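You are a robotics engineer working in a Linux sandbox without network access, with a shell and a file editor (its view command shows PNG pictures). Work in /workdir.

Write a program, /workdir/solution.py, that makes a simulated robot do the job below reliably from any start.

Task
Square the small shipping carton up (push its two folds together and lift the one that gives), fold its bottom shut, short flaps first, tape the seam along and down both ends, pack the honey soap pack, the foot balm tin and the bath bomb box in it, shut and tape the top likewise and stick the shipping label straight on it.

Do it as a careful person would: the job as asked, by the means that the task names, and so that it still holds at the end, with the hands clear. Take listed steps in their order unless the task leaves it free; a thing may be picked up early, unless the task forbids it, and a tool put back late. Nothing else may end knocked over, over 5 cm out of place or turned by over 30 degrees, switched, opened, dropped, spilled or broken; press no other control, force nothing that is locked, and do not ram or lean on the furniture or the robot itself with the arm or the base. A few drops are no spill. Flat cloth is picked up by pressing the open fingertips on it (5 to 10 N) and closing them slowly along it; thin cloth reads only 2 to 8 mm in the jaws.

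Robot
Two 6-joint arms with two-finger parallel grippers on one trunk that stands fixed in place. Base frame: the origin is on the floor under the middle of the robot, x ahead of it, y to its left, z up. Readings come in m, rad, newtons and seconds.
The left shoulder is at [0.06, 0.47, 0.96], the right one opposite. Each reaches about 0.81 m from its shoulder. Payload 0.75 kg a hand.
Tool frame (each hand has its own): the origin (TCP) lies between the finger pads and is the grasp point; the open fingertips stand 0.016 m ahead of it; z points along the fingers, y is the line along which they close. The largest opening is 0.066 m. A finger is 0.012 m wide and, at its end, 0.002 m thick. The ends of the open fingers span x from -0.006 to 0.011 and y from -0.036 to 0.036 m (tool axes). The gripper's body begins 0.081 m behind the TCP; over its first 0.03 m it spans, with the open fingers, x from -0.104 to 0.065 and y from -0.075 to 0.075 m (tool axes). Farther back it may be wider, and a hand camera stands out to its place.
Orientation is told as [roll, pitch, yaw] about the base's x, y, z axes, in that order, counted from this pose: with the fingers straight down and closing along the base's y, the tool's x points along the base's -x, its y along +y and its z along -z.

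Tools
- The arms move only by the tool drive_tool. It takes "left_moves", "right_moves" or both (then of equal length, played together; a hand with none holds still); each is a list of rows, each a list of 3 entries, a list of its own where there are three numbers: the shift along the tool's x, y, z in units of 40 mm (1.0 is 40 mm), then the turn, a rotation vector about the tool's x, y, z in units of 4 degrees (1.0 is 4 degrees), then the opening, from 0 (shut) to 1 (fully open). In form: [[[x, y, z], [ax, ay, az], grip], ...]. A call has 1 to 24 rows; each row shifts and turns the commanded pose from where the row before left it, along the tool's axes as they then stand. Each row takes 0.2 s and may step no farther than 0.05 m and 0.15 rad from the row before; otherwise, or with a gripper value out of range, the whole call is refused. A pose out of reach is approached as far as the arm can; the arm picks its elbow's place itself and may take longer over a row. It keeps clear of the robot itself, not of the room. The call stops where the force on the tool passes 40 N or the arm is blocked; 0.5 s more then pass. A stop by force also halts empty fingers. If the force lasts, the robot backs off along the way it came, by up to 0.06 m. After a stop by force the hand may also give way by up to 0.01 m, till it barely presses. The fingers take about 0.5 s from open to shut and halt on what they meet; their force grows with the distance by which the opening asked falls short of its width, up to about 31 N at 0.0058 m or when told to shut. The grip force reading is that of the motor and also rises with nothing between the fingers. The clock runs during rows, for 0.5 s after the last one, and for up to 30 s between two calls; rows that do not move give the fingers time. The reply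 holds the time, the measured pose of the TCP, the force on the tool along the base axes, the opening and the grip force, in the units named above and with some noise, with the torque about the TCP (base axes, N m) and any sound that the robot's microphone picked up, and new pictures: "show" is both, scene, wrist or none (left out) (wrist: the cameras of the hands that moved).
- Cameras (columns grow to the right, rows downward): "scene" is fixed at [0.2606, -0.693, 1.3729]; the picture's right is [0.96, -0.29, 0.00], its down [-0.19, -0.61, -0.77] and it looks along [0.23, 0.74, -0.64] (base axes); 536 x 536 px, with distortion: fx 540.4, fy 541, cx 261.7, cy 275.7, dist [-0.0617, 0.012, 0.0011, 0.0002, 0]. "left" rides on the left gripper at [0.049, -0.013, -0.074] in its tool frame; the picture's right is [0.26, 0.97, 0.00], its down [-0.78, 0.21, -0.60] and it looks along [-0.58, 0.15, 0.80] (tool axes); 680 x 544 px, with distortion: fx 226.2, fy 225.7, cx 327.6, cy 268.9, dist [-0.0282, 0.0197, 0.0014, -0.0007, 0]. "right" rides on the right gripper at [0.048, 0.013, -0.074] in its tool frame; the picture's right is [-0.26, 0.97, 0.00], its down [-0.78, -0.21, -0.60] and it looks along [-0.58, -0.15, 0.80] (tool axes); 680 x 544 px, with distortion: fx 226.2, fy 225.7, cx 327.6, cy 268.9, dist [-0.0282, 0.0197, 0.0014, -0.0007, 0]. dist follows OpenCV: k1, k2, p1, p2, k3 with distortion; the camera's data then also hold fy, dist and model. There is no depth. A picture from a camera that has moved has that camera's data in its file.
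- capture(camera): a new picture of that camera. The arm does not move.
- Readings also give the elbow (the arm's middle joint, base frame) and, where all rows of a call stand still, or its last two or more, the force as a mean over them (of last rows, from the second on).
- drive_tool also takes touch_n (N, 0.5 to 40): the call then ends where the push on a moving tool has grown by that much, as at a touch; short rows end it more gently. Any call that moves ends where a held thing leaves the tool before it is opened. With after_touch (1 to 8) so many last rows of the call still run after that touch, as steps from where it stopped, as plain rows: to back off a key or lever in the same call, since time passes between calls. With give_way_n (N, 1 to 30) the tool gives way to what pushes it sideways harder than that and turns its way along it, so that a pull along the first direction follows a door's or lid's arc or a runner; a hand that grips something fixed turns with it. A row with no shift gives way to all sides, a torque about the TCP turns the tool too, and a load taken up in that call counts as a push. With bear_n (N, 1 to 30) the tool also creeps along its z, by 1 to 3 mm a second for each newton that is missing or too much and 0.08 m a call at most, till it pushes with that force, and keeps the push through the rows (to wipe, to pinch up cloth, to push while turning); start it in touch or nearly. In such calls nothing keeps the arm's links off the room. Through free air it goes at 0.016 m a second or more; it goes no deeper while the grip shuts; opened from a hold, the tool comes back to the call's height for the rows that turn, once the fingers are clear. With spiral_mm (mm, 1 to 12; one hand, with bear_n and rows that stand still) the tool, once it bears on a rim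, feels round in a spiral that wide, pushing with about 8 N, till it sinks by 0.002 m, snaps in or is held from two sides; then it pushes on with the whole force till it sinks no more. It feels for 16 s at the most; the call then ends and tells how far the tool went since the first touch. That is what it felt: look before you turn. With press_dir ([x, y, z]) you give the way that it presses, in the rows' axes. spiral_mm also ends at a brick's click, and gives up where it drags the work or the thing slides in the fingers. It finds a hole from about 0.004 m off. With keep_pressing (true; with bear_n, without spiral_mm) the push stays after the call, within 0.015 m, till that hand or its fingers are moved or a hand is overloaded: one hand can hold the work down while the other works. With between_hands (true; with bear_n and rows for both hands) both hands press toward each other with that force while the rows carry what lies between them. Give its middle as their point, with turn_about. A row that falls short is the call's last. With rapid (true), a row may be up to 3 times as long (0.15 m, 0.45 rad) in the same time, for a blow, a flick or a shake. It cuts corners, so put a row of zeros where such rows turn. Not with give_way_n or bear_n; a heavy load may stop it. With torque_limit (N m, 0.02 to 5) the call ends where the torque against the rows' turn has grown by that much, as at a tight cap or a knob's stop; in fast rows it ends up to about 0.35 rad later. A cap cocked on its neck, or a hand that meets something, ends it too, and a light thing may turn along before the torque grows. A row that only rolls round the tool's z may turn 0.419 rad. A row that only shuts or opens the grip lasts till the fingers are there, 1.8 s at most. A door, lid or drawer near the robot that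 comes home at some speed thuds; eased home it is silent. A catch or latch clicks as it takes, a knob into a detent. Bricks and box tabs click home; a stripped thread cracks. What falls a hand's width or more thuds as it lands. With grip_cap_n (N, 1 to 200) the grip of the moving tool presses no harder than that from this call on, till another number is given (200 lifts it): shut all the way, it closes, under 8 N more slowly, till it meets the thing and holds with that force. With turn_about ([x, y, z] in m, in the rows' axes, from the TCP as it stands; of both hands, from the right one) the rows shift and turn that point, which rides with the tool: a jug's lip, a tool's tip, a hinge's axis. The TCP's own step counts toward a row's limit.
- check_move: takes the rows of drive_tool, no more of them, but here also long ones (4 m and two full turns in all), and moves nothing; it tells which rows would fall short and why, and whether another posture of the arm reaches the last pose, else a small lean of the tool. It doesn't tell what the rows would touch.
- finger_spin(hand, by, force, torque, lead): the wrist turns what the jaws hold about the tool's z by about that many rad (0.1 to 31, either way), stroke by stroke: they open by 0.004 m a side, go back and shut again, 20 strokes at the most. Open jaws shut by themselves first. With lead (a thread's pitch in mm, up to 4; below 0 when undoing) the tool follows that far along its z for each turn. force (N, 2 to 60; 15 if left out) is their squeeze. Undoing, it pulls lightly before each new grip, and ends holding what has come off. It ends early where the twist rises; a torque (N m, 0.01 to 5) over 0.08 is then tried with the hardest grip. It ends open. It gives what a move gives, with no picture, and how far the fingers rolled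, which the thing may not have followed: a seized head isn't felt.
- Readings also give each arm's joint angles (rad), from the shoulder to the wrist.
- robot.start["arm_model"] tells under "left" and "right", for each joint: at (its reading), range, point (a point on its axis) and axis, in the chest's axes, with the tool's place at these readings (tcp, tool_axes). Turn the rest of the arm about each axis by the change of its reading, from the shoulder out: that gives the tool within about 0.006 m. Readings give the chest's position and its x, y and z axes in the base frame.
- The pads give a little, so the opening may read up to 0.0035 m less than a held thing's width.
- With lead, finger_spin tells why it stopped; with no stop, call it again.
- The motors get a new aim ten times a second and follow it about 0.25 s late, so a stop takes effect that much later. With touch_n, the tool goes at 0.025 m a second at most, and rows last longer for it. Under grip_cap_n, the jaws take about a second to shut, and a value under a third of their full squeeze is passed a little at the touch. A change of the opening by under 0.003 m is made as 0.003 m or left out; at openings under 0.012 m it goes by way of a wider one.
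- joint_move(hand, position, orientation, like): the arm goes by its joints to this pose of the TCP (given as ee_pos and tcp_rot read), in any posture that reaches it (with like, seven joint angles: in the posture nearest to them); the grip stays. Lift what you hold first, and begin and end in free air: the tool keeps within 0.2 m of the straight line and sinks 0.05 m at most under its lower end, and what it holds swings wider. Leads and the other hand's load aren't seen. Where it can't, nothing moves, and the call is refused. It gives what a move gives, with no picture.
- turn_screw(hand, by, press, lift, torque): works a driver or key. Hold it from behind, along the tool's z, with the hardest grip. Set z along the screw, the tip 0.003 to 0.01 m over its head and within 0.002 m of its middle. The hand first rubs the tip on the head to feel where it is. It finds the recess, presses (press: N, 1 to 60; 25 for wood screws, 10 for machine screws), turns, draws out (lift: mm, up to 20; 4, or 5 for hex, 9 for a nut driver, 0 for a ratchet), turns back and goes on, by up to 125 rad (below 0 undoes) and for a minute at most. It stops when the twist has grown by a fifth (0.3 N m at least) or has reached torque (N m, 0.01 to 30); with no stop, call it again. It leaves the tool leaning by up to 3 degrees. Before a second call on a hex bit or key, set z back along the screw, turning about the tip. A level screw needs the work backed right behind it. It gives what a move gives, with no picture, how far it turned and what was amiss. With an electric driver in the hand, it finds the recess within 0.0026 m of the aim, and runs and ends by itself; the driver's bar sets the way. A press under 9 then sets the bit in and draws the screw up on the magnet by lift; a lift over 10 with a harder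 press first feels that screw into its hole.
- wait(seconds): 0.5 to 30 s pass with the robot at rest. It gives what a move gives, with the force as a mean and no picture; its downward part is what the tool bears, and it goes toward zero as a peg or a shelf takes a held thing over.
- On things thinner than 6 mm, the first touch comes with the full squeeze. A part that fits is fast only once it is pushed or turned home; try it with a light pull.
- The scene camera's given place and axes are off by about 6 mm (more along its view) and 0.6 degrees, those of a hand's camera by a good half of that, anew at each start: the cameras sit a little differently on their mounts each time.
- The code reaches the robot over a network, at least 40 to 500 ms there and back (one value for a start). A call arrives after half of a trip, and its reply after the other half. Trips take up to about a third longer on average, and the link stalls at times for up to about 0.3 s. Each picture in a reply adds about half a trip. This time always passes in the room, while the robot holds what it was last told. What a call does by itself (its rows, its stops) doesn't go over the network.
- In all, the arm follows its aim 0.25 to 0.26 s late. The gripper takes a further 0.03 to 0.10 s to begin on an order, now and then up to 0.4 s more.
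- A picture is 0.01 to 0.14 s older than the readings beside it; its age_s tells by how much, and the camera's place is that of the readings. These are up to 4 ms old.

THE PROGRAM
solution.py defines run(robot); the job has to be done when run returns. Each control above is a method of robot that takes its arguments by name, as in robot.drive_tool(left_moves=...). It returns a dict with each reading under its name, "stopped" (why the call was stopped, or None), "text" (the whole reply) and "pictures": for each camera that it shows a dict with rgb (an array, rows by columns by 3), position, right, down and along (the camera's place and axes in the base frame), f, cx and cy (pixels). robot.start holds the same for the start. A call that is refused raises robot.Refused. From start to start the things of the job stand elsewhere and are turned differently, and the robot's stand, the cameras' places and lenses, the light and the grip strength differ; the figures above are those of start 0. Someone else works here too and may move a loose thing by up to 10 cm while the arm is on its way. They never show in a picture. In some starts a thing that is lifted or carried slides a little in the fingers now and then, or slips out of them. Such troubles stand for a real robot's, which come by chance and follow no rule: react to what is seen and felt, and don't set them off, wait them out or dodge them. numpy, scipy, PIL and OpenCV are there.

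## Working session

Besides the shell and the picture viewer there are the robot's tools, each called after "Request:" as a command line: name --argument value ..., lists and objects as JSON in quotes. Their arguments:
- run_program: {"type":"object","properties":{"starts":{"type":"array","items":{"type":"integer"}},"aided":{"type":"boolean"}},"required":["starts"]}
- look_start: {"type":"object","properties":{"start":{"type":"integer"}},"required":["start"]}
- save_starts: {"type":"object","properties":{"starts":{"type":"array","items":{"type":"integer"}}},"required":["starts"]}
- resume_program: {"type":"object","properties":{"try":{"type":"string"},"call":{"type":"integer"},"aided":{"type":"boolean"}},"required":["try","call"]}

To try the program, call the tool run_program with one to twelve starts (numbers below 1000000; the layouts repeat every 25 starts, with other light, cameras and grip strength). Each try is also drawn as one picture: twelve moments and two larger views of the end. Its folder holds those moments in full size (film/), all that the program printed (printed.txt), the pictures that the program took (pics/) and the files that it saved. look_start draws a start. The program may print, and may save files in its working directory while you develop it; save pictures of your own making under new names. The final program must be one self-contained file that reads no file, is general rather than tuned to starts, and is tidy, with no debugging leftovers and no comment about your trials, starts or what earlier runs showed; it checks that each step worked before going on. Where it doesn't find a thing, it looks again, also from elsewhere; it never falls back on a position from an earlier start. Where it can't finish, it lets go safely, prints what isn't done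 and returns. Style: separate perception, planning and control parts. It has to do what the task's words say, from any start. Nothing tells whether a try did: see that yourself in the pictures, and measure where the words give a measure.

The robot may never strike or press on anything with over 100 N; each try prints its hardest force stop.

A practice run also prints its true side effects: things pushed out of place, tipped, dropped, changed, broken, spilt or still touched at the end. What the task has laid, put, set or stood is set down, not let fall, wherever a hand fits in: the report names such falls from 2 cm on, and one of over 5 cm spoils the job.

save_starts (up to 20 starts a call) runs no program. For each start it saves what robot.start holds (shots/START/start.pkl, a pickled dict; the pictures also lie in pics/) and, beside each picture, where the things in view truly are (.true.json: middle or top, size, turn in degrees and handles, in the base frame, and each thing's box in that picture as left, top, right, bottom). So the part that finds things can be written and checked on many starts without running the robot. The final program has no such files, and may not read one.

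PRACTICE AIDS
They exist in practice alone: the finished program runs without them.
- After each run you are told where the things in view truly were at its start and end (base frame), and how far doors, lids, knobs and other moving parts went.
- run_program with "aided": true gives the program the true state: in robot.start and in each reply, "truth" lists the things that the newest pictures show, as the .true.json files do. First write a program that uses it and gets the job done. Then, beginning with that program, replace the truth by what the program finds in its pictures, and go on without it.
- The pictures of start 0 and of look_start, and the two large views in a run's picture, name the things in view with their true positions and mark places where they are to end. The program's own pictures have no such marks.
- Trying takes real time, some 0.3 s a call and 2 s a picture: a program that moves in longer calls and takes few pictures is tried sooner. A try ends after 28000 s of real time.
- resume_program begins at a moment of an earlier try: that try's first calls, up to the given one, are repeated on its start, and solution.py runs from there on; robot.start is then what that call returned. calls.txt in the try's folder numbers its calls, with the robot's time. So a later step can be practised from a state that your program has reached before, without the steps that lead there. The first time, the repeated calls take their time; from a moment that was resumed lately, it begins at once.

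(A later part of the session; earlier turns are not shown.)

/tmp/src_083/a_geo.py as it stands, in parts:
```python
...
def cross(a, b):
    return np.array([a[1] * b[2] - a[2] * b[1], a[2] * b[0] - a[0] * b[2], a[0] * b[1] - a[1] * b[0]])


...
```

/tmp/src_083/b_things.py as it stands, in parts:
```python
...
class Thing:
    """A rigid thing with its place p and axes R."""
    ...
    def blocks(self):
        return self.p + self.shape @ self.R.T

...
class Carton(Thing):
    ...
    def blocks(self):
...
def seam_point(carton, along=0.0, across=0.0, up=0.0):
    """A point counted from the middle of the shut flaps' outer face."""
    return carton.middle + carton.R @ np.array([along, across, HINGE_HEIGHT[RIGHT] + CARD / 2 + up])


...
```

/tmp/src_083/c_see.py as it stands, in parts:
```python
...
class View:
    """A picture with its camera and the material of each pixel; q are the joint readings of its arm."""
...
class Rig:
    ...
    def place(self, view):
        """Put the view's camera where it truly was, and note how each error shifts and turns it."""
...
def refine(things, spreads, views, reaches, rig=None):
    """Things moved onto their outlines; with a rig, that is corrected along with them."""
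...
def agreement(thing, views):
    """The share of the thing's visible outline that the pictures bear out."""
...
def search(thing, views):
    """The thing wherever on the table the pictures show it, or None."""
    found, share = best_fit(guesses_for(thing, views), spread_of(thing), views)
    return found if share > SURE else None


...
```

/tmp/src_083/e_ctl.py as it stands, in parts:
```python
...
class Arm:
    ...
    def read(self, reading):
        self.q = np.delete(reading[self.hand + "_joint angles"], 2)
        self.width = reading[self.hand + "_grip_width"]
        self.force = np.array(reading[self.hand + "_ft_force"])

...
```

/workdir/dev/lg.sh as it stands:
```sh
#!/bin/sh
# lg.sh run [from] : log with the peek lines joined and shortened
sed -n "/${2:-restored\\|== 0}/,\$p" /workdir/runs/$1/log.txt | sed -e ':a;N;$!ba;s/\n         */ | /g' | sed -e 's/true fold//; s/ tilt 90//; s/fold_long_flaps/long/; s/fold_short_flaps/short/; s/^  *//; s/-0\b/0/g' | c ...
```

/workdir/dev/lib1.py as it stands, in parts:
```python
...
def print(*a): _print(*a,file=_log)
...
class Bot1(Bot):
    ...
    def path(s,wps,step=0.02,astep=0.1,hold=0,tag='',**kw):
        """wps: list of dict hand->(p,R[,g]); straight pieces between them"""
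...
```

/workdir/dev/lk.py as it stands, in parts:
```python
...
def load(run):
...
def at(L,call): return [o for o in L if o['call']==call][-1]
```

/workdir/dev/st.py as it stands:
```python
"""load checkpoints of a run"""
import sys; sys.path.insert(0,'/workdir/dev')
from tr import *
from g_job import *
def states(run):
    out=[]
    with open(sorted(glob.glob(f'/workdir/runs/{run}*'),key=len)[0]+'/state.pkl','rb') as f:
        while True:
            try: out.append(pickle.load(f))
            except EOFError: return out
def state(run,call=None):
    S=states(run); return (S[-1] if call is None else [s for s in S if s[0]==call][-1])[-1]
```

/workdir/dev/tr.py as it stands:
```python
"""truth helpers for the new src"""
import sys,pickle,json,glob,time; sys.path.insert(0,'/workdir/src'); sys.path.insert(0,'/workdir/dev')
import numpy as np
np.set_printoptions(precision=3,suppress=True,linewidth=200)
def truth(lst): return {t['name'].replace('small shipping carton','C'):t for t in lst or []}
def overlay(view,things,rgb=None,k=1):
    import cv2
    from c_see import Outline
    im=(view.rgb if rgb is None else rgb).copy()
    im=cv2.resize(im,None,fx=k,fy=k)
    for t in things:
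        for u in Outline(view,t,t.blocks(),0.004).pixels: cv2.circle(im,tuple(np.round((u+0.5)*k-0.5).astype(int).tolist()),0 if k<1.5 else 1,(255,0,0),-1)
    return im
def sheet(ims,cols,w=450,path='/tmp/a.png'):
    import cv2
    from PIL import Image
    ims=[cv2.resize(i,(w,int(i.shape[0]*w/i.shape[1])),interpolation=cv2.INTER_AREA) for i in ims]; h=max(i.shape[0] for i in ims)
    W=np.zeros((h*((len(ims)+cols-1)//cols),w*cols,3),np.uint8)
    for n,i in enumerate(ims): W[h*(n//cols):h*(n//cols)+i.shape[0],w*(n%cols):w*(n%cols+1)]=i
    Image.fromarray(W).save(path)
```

View /tmp/a.png

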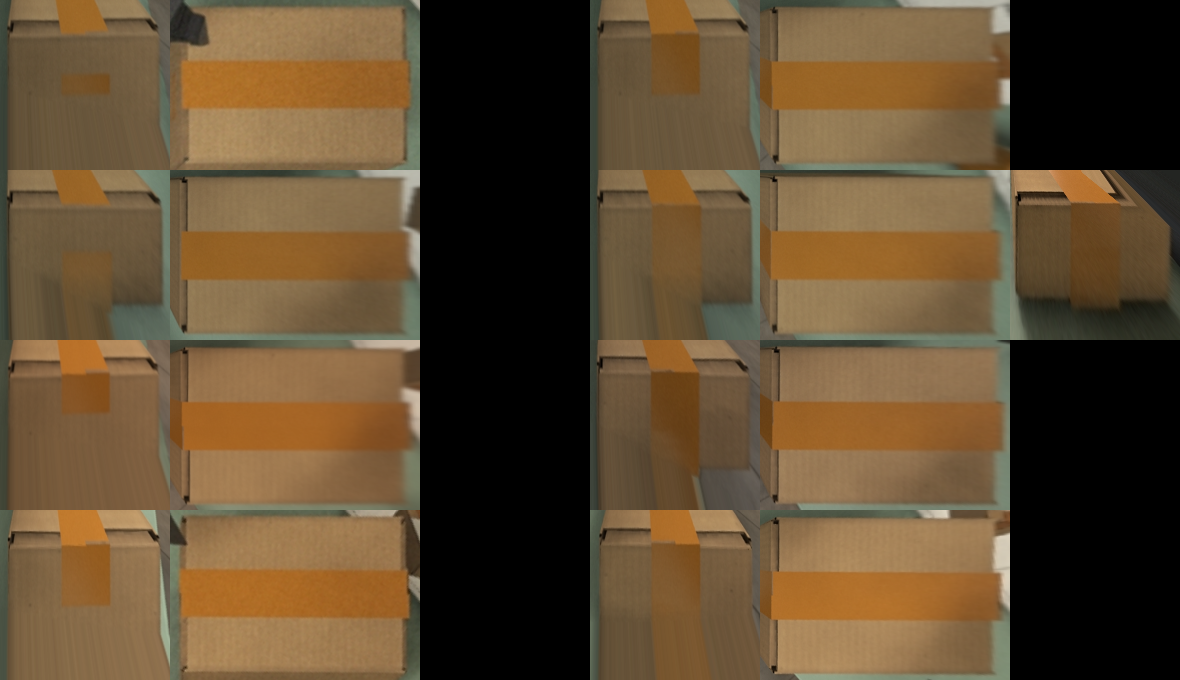

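```bash
cd /workdir && export OMP_NUM_THREADS=1; cat dev/pic.py; for s in 14 5 12 13 17 3; do grep -B3 "roller in hand" runs/084_start$s/log.txt | grep press | awk 'NR%3==0' | head -2 | cut -c1-110; done; grep -n "capture" runs/084_start14/calls.txt | awk -F: '$2>655' | head -2
```

```text
"""pic.py COLS RUN start:call:cam ... -> /tmp/a.png"""
import sys; sys.path.insert(0,'/workdir/dev')
from lk import *
from tr import *
ims=[]
for s,call,cam in [a.split(':') for a in sys.argv[3:]]:
    d=f'/workdir/runs/{sys.argv[2]}_start{s}/'
    files=sorted(glob.glob(d+'pics/*.png'),key=lambda p:int(os.path.basename(p).split('_')[0]))
    caps=[int(l.split()[0]) for l in open(d+'calls.txt') if l.split()[-1]=='capture']
    m=[(c,f) for c,f in zip(caps[::-1],files[::-1]) if c<=int(call) and cam in os.path.basename(f)]
    print(s,m[0][0],end='; '); ims.append(np.array(Image.open(m[0][1]).convert('RGB')))
sheet(ims,int(sys.argv[1]),min(680,1350//int(sys.argv[1])))
    press [26 -23 -0] #660 R[203 66 1045] lag[-8 3 -5] a1.7 w23.1 F[-3 6 -2]
    press [26 -23 -0] #755 R[200 66 1045] lag[-8 1 -3] a1.7 w23.2 F[-2 7 -2]
    press [24 -22 0] #624 R[206 71 1045] lag[-1 0 -6] a2.0 w22.4 F[-5 7 -3]
    press [26 -24 -0] #741 R[209 78 1048] lag[-5 2 -5] a1.8 w22.7 F[-4 5 -4]
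    press [23 -15 0] #675 R[224 109 1050] lag[0 -0 -4] a2.2 w22.1 F[-4 7 -3]
    press [19 -15 -0] #683 R[227 85 1057] lag[-0 0 -5] a1.8 w22.0 F[-5 7 -3]
    press [21 -17 -0] #782 R[226 89 1056] lag[-1 -0 -3] a2.1 w22.0 F[-5 7 -2]
    press [22 -19 0] #595 R[200 85 1051] lag[-1 -0 -6] a1.6 w22.0 F[-5 8 -3]
    press [20 -17 0] #696 R[233 87 1056] lag[-1 -1 -6] a1.7 w22.1 F[-5 7 -4]
    press [25 -14 -0] #1197 R[174 146 981] lag[-2 -1 -6] a1.8 w22.4 F[-5 9 -3]
9:9 8.7 s capture
69:69 103.6 s capture
```

```bash
cd /workdir && export OMP_NUM_THREADS=1; python3 dev/pic.py 3 084 14:661:scene 5:625:scene 13:684:scene 14:637:scene 5:598:scene 13:661:scene
```

```text
14 661; 5 625; 13 684; 14 637; 5 598; 13 659; 
```

View /tmp/a.png

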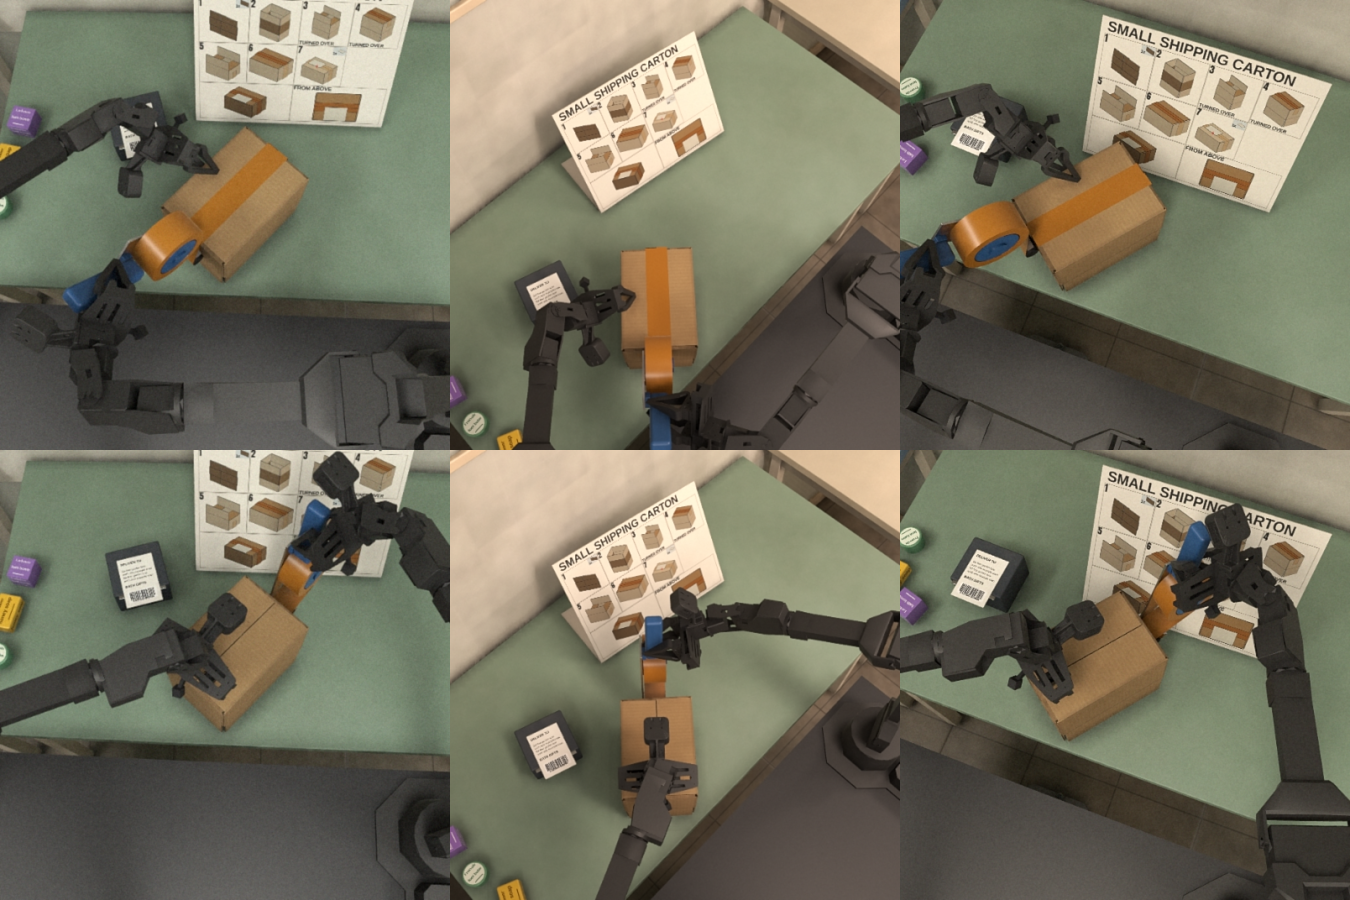

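```bash
cd /workdir && export OMP_NUM_THREADS=1; cat > /tmp/gl.py <<'E'
import sys; sys.path.insert(0,'/workdir/dev')
from lk import *
from tr import *
run=sys.argv[1]; ims=[]
for s in sys.argv[2:]:
    d=f'/workdir/runs/{run}_start{s}/'; L=load(f'{run}_start{s}')
    files=sorted(glob.glob(d+'pics/*.png'),key=lambda p:int(os.path.basename(p).split('_')[0]))
    caps=[int(l.split()[0]) for l in open(d+'calls.txt') if l.split()[-1]=='capture']
    F=dict(zip(caps[::-1],files[::-1])); lines=open(d+'log.txt').read().split('\n'); k=0
    for i,l in enumerate(lines):
        if 'roller in hand' in l and k<6:
            leg=k%3; k+=1
            pl=[x for x in lines[:i] if x.startswith('    press')][-1]; n=int(re.search(r'#(\d+)',pl)[1])+1
            m=re.search(r'tape gun \[(.*?)\].*?err\[(.*?)\]',lines[i+1])
            if not m: continue
            c=(np.array(m[1].split(),float)-np.array(m[2].split(),float))/1e3
            o=[o for o in L if o['call']<n and o['result'] is not None and o['result'].name=='carton'][-1]; C=o['result']
            W=[np.array(t['centre']) for kk,t in o['truth'].items() if kk=='C' or kk.endswith(' wall')]
            B=C.blocks().mean(1); E=np.mean([B[np.linalg.norm(B[:4]-w,axis=1).argmin()]-w for w in W],0)
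            f=F[n]; j=json.load(open(f[:-4]+'.json')); j=j.get('camera',j) if isinstance(j.get('camera'),dict) else j
            j['rgb']=np.array(Image.open(f).convert('RGB')); rig=Rig(); rig.errors=o['errors']
            v=rig.place(View('scene',j,None,[x[3] for x in o['vs'] if x[0]=='scene'][0])); v.known={}
            ctr=np.array([-.1415,.0505,0]); G=Thing('g',GUN.colours,GUN.shape-ctr); G.step_axes=C.R
            res=[]
            for dl in (-8,0,8):
                lean=(-10,-5,50)[leg]+dl; cs,sn=np.cos(lean*DEG),np.sin(lean*DEG); seam=C.R[:,0]
                nose,roll=sn*seam-cs*Z,cs*seam+sn*Z
                g=refine([G.at(c+E,np.stack([nose,roll,cross(nose,roll)],1))],[np.array([.001,.001,.001,2*DEG,10*DEG,1*DEG])],[v],(10,7,5,3,3))[0]
                res.append((agreement(g,[v]),g))
            a,g=max(res,key=lambda x:x[0]); lean=np.arctan2(g.R[:,0]@seam,-g.R[2,0])/DEG
            print(s,n,'leg',leg,'lean %.1f'%lean,'agree %.2f'%a,'roller',((g.p-g.R@ctr-seam_point(C))@C.R*1e3).round(),pl.split('#')[0].strip(),re.search(r' w[\d.]+',pl)[0])
E
python3 /tmp/gl.py 084 14 13 12 17 3 5
```

```text
14 637 leg 0 lean -1.9 agree 0.55 roller [125.   3. -70.] press [-26 23 0]  w23.4
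14 643 leg 1 lean -4.2 agree 0.45 roller [84. -6. 12.] press [0 0 0]  w21.7
14 661 leg 2 lean 47.3 agree 0.60 roller [-125.    2.  -38.] press [26 -23 -0]  w23.1
14 733 leg 0 lean -1.7 agree 0.47 roller [126.   3. -71.] press [-25 21 0]  w23.2
14 738 leg 1 lean -4.3 agree 0.43 roller [84. -0. 12.] press [0 0 -1]  w21.8
14 756 leg 2 lean 44.7 agree 0.57 roller [-129.    1.  -39.] press [26 -23 -0]  w23.2
13 659 leg 0 lean -7.8 agree 0.51 roller [123.   6. -64.] press [-15 12 0]  w21.7
13 664 leg 1 lean -6.7 agree 0.48 roller [92.  1. 14.] press [0 0 -2]  w21.7
13 684 leg 2 lean 46.9 agree 0.67 roller [-135.    5.  -20.] press [19 -15 -0]  w22.0
13 757 leg 0 lean -7.3 agree 0.52 roller [123.   4. -62.] press [-17 14 0]  w21.7
13 762 leg 1 lean -6.6 agree 0.42 roller [92. -2. 15.] press [0 0 -4]  w21.7
13 783 leg 2 lean 50.5 agree 0.66 roller [-125.    3.  -16.] press [21 -17 -0]  w22.0
12 649 leg 0 lean -6.2 agree 0.72 roller [124.   3. -64.] press [-20 14 -0]  w22.1
12 654 leg 1 lean -5.5 agree 0.55 roller [90. -1. 12.] press [0 0 -3]  w21.8
12 676 leg 2 lean 45.4 agree 0.83 roller [-135.    1.  -29.] press [23 -15 0]  w22.1
17 571 leg 0 lean -4.3 agree 0.51 roller [127.   1. -69.] press [-20 17 -0]  w22.0
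17 575 leg 1 lean -3.6 agree 0.51 roller [94. -3. 11.] press [0 0 0]  w21.7
17 596 leg 2 lean 44.0 agree 0.70 roller [-138.   10.  -29.] press [22 -19 0]  w22.0
3 672 leg 0 lean -8.2 agree 0.57 roller [120.   3. -61.] press [-17 15 -0]  w22.1
3 677 leg 1 lean -5.7 agree 0.32 roller [93. -1. 12.] press [0 0 -3]  w21.8
3 697 leg 2 lean 50.8 agree 0.81 roller [-124.    5.  -18.] press [20 -17 0]  w22.1
3 1175 leg 0 lean -6.3 agree 0.41 roller [123.   5. -61.] press [-21 12 0]  w22.4
3 1180 leg 1 lean -5.3 agree 0.75 roller [91. -2. 13.] press [0 0 -2]  w21.8
3 1198 leg 2 lean 41.9 agree 0.70 roller [-142.    6.  -30.] press [25 -14 -0]  w22.4
5 598 leg 0 lean -2.4 agree 0.52 roller [126.   3. -69.] press [-23 21 -0]  w22.7
5 603 leg 1 lean -12.4 agree 0.48 roller [70.  5. 18.] press [0 0 -3]  w21.6
5 625 leg 2 lean 44.2 agree 0.74 roller [-134.    2.  -37.] press [24 -22 0]  w22.4
5 716 leg 0 lean -3.2 agree 0.50 roller [125.   4. -67.] press [-21 19 0]  w22.7
5 722 leg 1 lean -9.1 agree 0.50 roller [82. -4. 18.] press [0 0 0]  w21.6
5 742 leg 2 lean 43.9 agree 0.77 roller [-131.   -0.  -36.] press [26 -24 -0]  w22.7
```

```bash
cd /workdir; echo "## 4"; sh dev/lg.sh 084_start4 "locate #127" 170 | head -42; echo "## 23";  sh dev/lg.sh 084_start23 "== 1" 150 | tail -32 | head -16; echo "## 5"; grep -B6 -A12 "does not hold" runs/084_start5/log.txt | cut -c1-150
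```

```text
## 4
locate #127 t173 bath bomb [454 25 761] 37 err[2 -5 0] yaw -142.0 tilt 0 agree 0.95 0s
confirm #133 t177 bath bomb [454 24 761] 37 err[2 -6 0] yaw -142.0 tilt 0 agree 0.92 0s
ready for take #135 left room 12 to [595 375 763] 170
take:169 #136 L[450 28 783] lag[0 1 -1] a0.2 w65.9 F[0 -1 2]
take:170 #137 L[451 27 783] lag[0 1 -1] a0.3 w51.1 F[-2 0 6]
move_good:201 #139 L[589 378 880] lag[0 -2 2] a0.2 w51.1 F[-2 1 0]
move_good:204 #142 L[590 377 785] lag[0 -1 -1] a0.5 w51.1 F[1 0 0]
let_go:181 #143 L[589 376 783] lag[0 0 1] a0.2 w59.4 F[0 0 1]
move_good:206 #144 L[590 375 903] lag[0 1 -1] a0.2 w59.4 F[-1 0 -1]
locate #152 t203 bath bomb [593 377 761] 171 err[5 -6 0] yaw -99.0 tilt 0 agree 0.95 0s
confirm #159 t212 None  0s
expected foot balm [612 -65 755] 7 err[-6 -63 -1] yaw 180.0 tilt 0
locate #168 t221 foot balm [621 -9 755] -7 err[3 -7 -1] yaw 180.0 tilt 0 agree 0.78 0s
confirm #177 t231 None  0s
expected foot balm [621 -9 755] -7 err[3 -7 -1] yaw 180.0 tilt 0
locate #185 t238 foot balm [620 -8 755] 10 err[2 -6 -1] yaw 180.0 tilt 0 agree 0.71 1s
confirm #193 t246 None  0s
expected foot balm [620 -8 755] 10 err[2 -6 -1] yaw 180.0 tilt 0
locate #201 t253 foot balm [620 -8 755] 26 err[2 -6 -1] yaw 180.0 tilt 0 agree 0.70 0s
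confirm #209 t261 None  0s
expected foot balm [620 -8 755] 26 err[2 -6 -1] yaw 180.0 tilt 0
locate #217 t268 foot balm [620 -8 755] 54 err[2 -6 -1] yaw 180.0 tilt 0 agree 0.72 1s
!! FAILED the foot balm tin does not stay in reach ready:159 < ready:107 < take:167 < move_good:199 < park:221 < clear_table:230 #217
let_go:181 #219 L[531 66 942] lag[0 2 0] a0.1 w65.9 F[-1 2 0]
free_hands:324 #220 L[517 77 997] lag[2 -1 0] a0.2 w65.9 F[0 0 -1]
let_go:181 #221 R[530 -83 942] lag[0 1 -1] a0.1 w65.9 F[2 2 0]
free_hands:324 #222 R[518 -94 998] lag[-1 0 0] a0.2 w65.9 F[1 0 -1]
locate #233 t285 carton [450 -253 746] az-83.1 [1 1 0 0 1] err[0 -6 -1]~2  2.0 [0 0 ? 0] [0 0 ? 0] yaw -83.0 tilt 0 agree 0.98 1s
confirm #240 t295 None  0s
expected foot balm [620 -8 755] 54 err[2 -6 -1] yaw 180.0 tilt 0
locate #248 t302 foot balm [620 -9 755] 64 err[2 -7 -1] yaw 180.0 tilt 0 agree 0.77 0s
confirm #257 t311 foot balm [620 -8 755] 64 err[2 -6 -1] yaw 180.0 tilt 0 agree 0.61 0s
ready for take #260 right room 5 to [395 50 758] -171
take:169 #261 R[609 -15 764] lag[1 0 1] a0.7 w65.9 F[-2 -2 1]
take:170 #262 R[610 -13 766] lag[0 -2 -1] a0.5 w52.6 F[0 0 0]
move_good:201 #263 R[382 50 866] lag[1 -2 0] a0.5 w52.6 F[-2 -2 0]
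move_good:204 #266 R[381 48 767] lag[1 0 1] a0.2 w52.6 F[0 -2 1]
let_go:181 #267 R[382 51 768] lag[1 -3 0] a0.4 w60.5 F[-1 -3 1]
move_good:206 #268 R[382 50 887] lag[1 -2 0] a0.4 w60.5 F[1 1 -1]
locate #276 t338 foot balm [394 51 755] -167 err[3 -4 -1] yaw 154.0 tilt 0 agree 0.67 1s
confirm #285 t346 foot balm [394 51 755] -167 err[3 -4 -1] yaw 154.0 tilt 0 agree 0.88 0s
ready for take #288 left room 12 to [395 375 758] 164
## 23
take:170 #108 L[329 56 768] lag[-2 -1 0] a0.4 w49.5 F[0 -1 4]
move_good:201 #110 L[595 325 867] lag[0 0 1] a0.3 w49.5 F[-4 2 0]
move_good:204 #113 L[594 327 770] lag[1 -2 0] a0.7 w49.5 F[-2 1 3]
let_go:181 #114 L[594 328 768] lag[1 -3 2] a0.6 w55.4 F[0 0 0]
move_good:206 #115 L[594 325 889] lag[1 0 -1] a0.3 w55.4 F[0 0 -1]
locate #123 t189 honey soa [596 326 754] 166 err[4 -2 0] yaw 166.0 tilt 0 agree 0.95 0s
confirm #130 t199 bath bomb [417 -82 761] 15 err[2 0 0] yaw 15.0 tilt 0 agree 0.90 0s
ready for take #133 left room 2 to [370 325 763] 155
take:169 #134 L[424 -86 829] lag[-10 16 -51] a5.5 w65.9 F[-1 2 21]
take:170 #135 L[419 -79 798] lag[-5 8 -20] a2.3 w0.0 F[0 1 10]
!! FAILED the left hand does not hold what it should check_grip:178 < take:171 < move_good:199 < park:221 < clear_table:230 #135
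let_go:181 #137 L[419 -79 798] lag[-5 8 -20] a2.3 w19.9 F[0 0 10]
free_hands:324 #138 L[413 -57 849] lag[0 1 -2] a0.2 w19.9 F[2 -2 -1]
let_go:181 #139 R[322 -446 1087] lag[2 0 1] a0.1 w65.9 F[1 0 1]
free_hands:324 #140 R[316 -448 1145] lag[0 0 2] a0.3 w65.9 F[-1 -1 -2]
locate #148 t223 carton [292 -345 744] az-89.0 [0 0 0 0 0] err[2 -2 -2]~3  2.0 [0 0 ? 0] [0 0 ? 0] yaw -90.0 tilt 0 agree 0.85 1s
## 5
    move_good:206 #112 L[594 348 906] lag[1 2 -3] a0.7 w59.1 F[-0 -0 -0]
  locate #120 t197 bath bomb [593 350 761] 167 err[5 2 0] yaw -13.0 tilt 0 agree 0.94 0s
  confirm #126 t204 honey soa [487 -76 754] -1 err[3 2 0] yaw -1.0 tilt 0 agree 0.89 0s
  ready for take #129 right room 12 to [370 50 756] -54
    take:169 #130 R[482 -76 768] lag[-0 -0 -0] a0.2 w65.9 F[0 1 1]
    take:170 #131 R[481 -76 765] lag[1 1 2] a0.4 w0.0 F[0 0 2]
!! FAILED the right hand does not hold what it should check_grip:178 < take:171 < move_good:199 < park:221 < clear_table:230 #131
    let_go:181 #133 L[480 375 948] lag[2 1 -1] a0.6 w65.9 F[0 -0 -1]
    free_hands:324 #134 L[464 377 1002] lag[-0 1 1] a0.4 w65.9 F[1 0 -2]
    let_go:181 #135 R[480 -78 764] lag[2 3 3] a0.9 w20.0 F[-1 -1 0]
    free_hands:324 #136 R[470 -76 825] lag[-0 -2 -3] a0.6 w20.0 F[2 3 -0]
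  locate #145 t231 carton [395 -324 745] az-110.1 [-0 -2 -1 -0 2] err[4 -1 -2]~3 true fold 2.0 [0 0 -0 0] [0 0 ? 0] yaw -110.0 tilt 0 agree 0.97 1s
  confirm #151 t239 None  0s
     expected honey soa [487 -76 754] -1 err[23 -91 0] yaw -7.0 tilt 0
  locate #161 t252 honey soa [468 16 754] -8 err[4 1 -0] yaw -7.0 tilt 0 agree 0.95 1s
  confirm #169 t261 honey soa [468 16 754] -8 err[4 1 -0] yaw -7.0 tilt 0 agree 0.92 0s
  ready for take #172 left room 9 to [395 325 756] 157
    take:169 #173 L[461 19 762] lag[2 -2 5] a0.6 w65.9 F[-0 2 1]
    take:170 #174 L[461 18 763] lag[2 -1 4] a0.6 w49.4 F[-3 3 1]
```

```bash
cd /workdir; ls; wc -l src/*
```

```text
dev
old
pics
runs
shots
solution.py
src
start0
      0 src/__pycache__
    171 src/a_geo.py
    254 src/b_things.py
    462 src/c_see.py
    441 src/d_plan.py
    335 src/d_ways.py
    225 src/e_ctl.py
    276 src/f_work.py
    378 src/g_job.py
      5 src/head.txt
   2547 total
```

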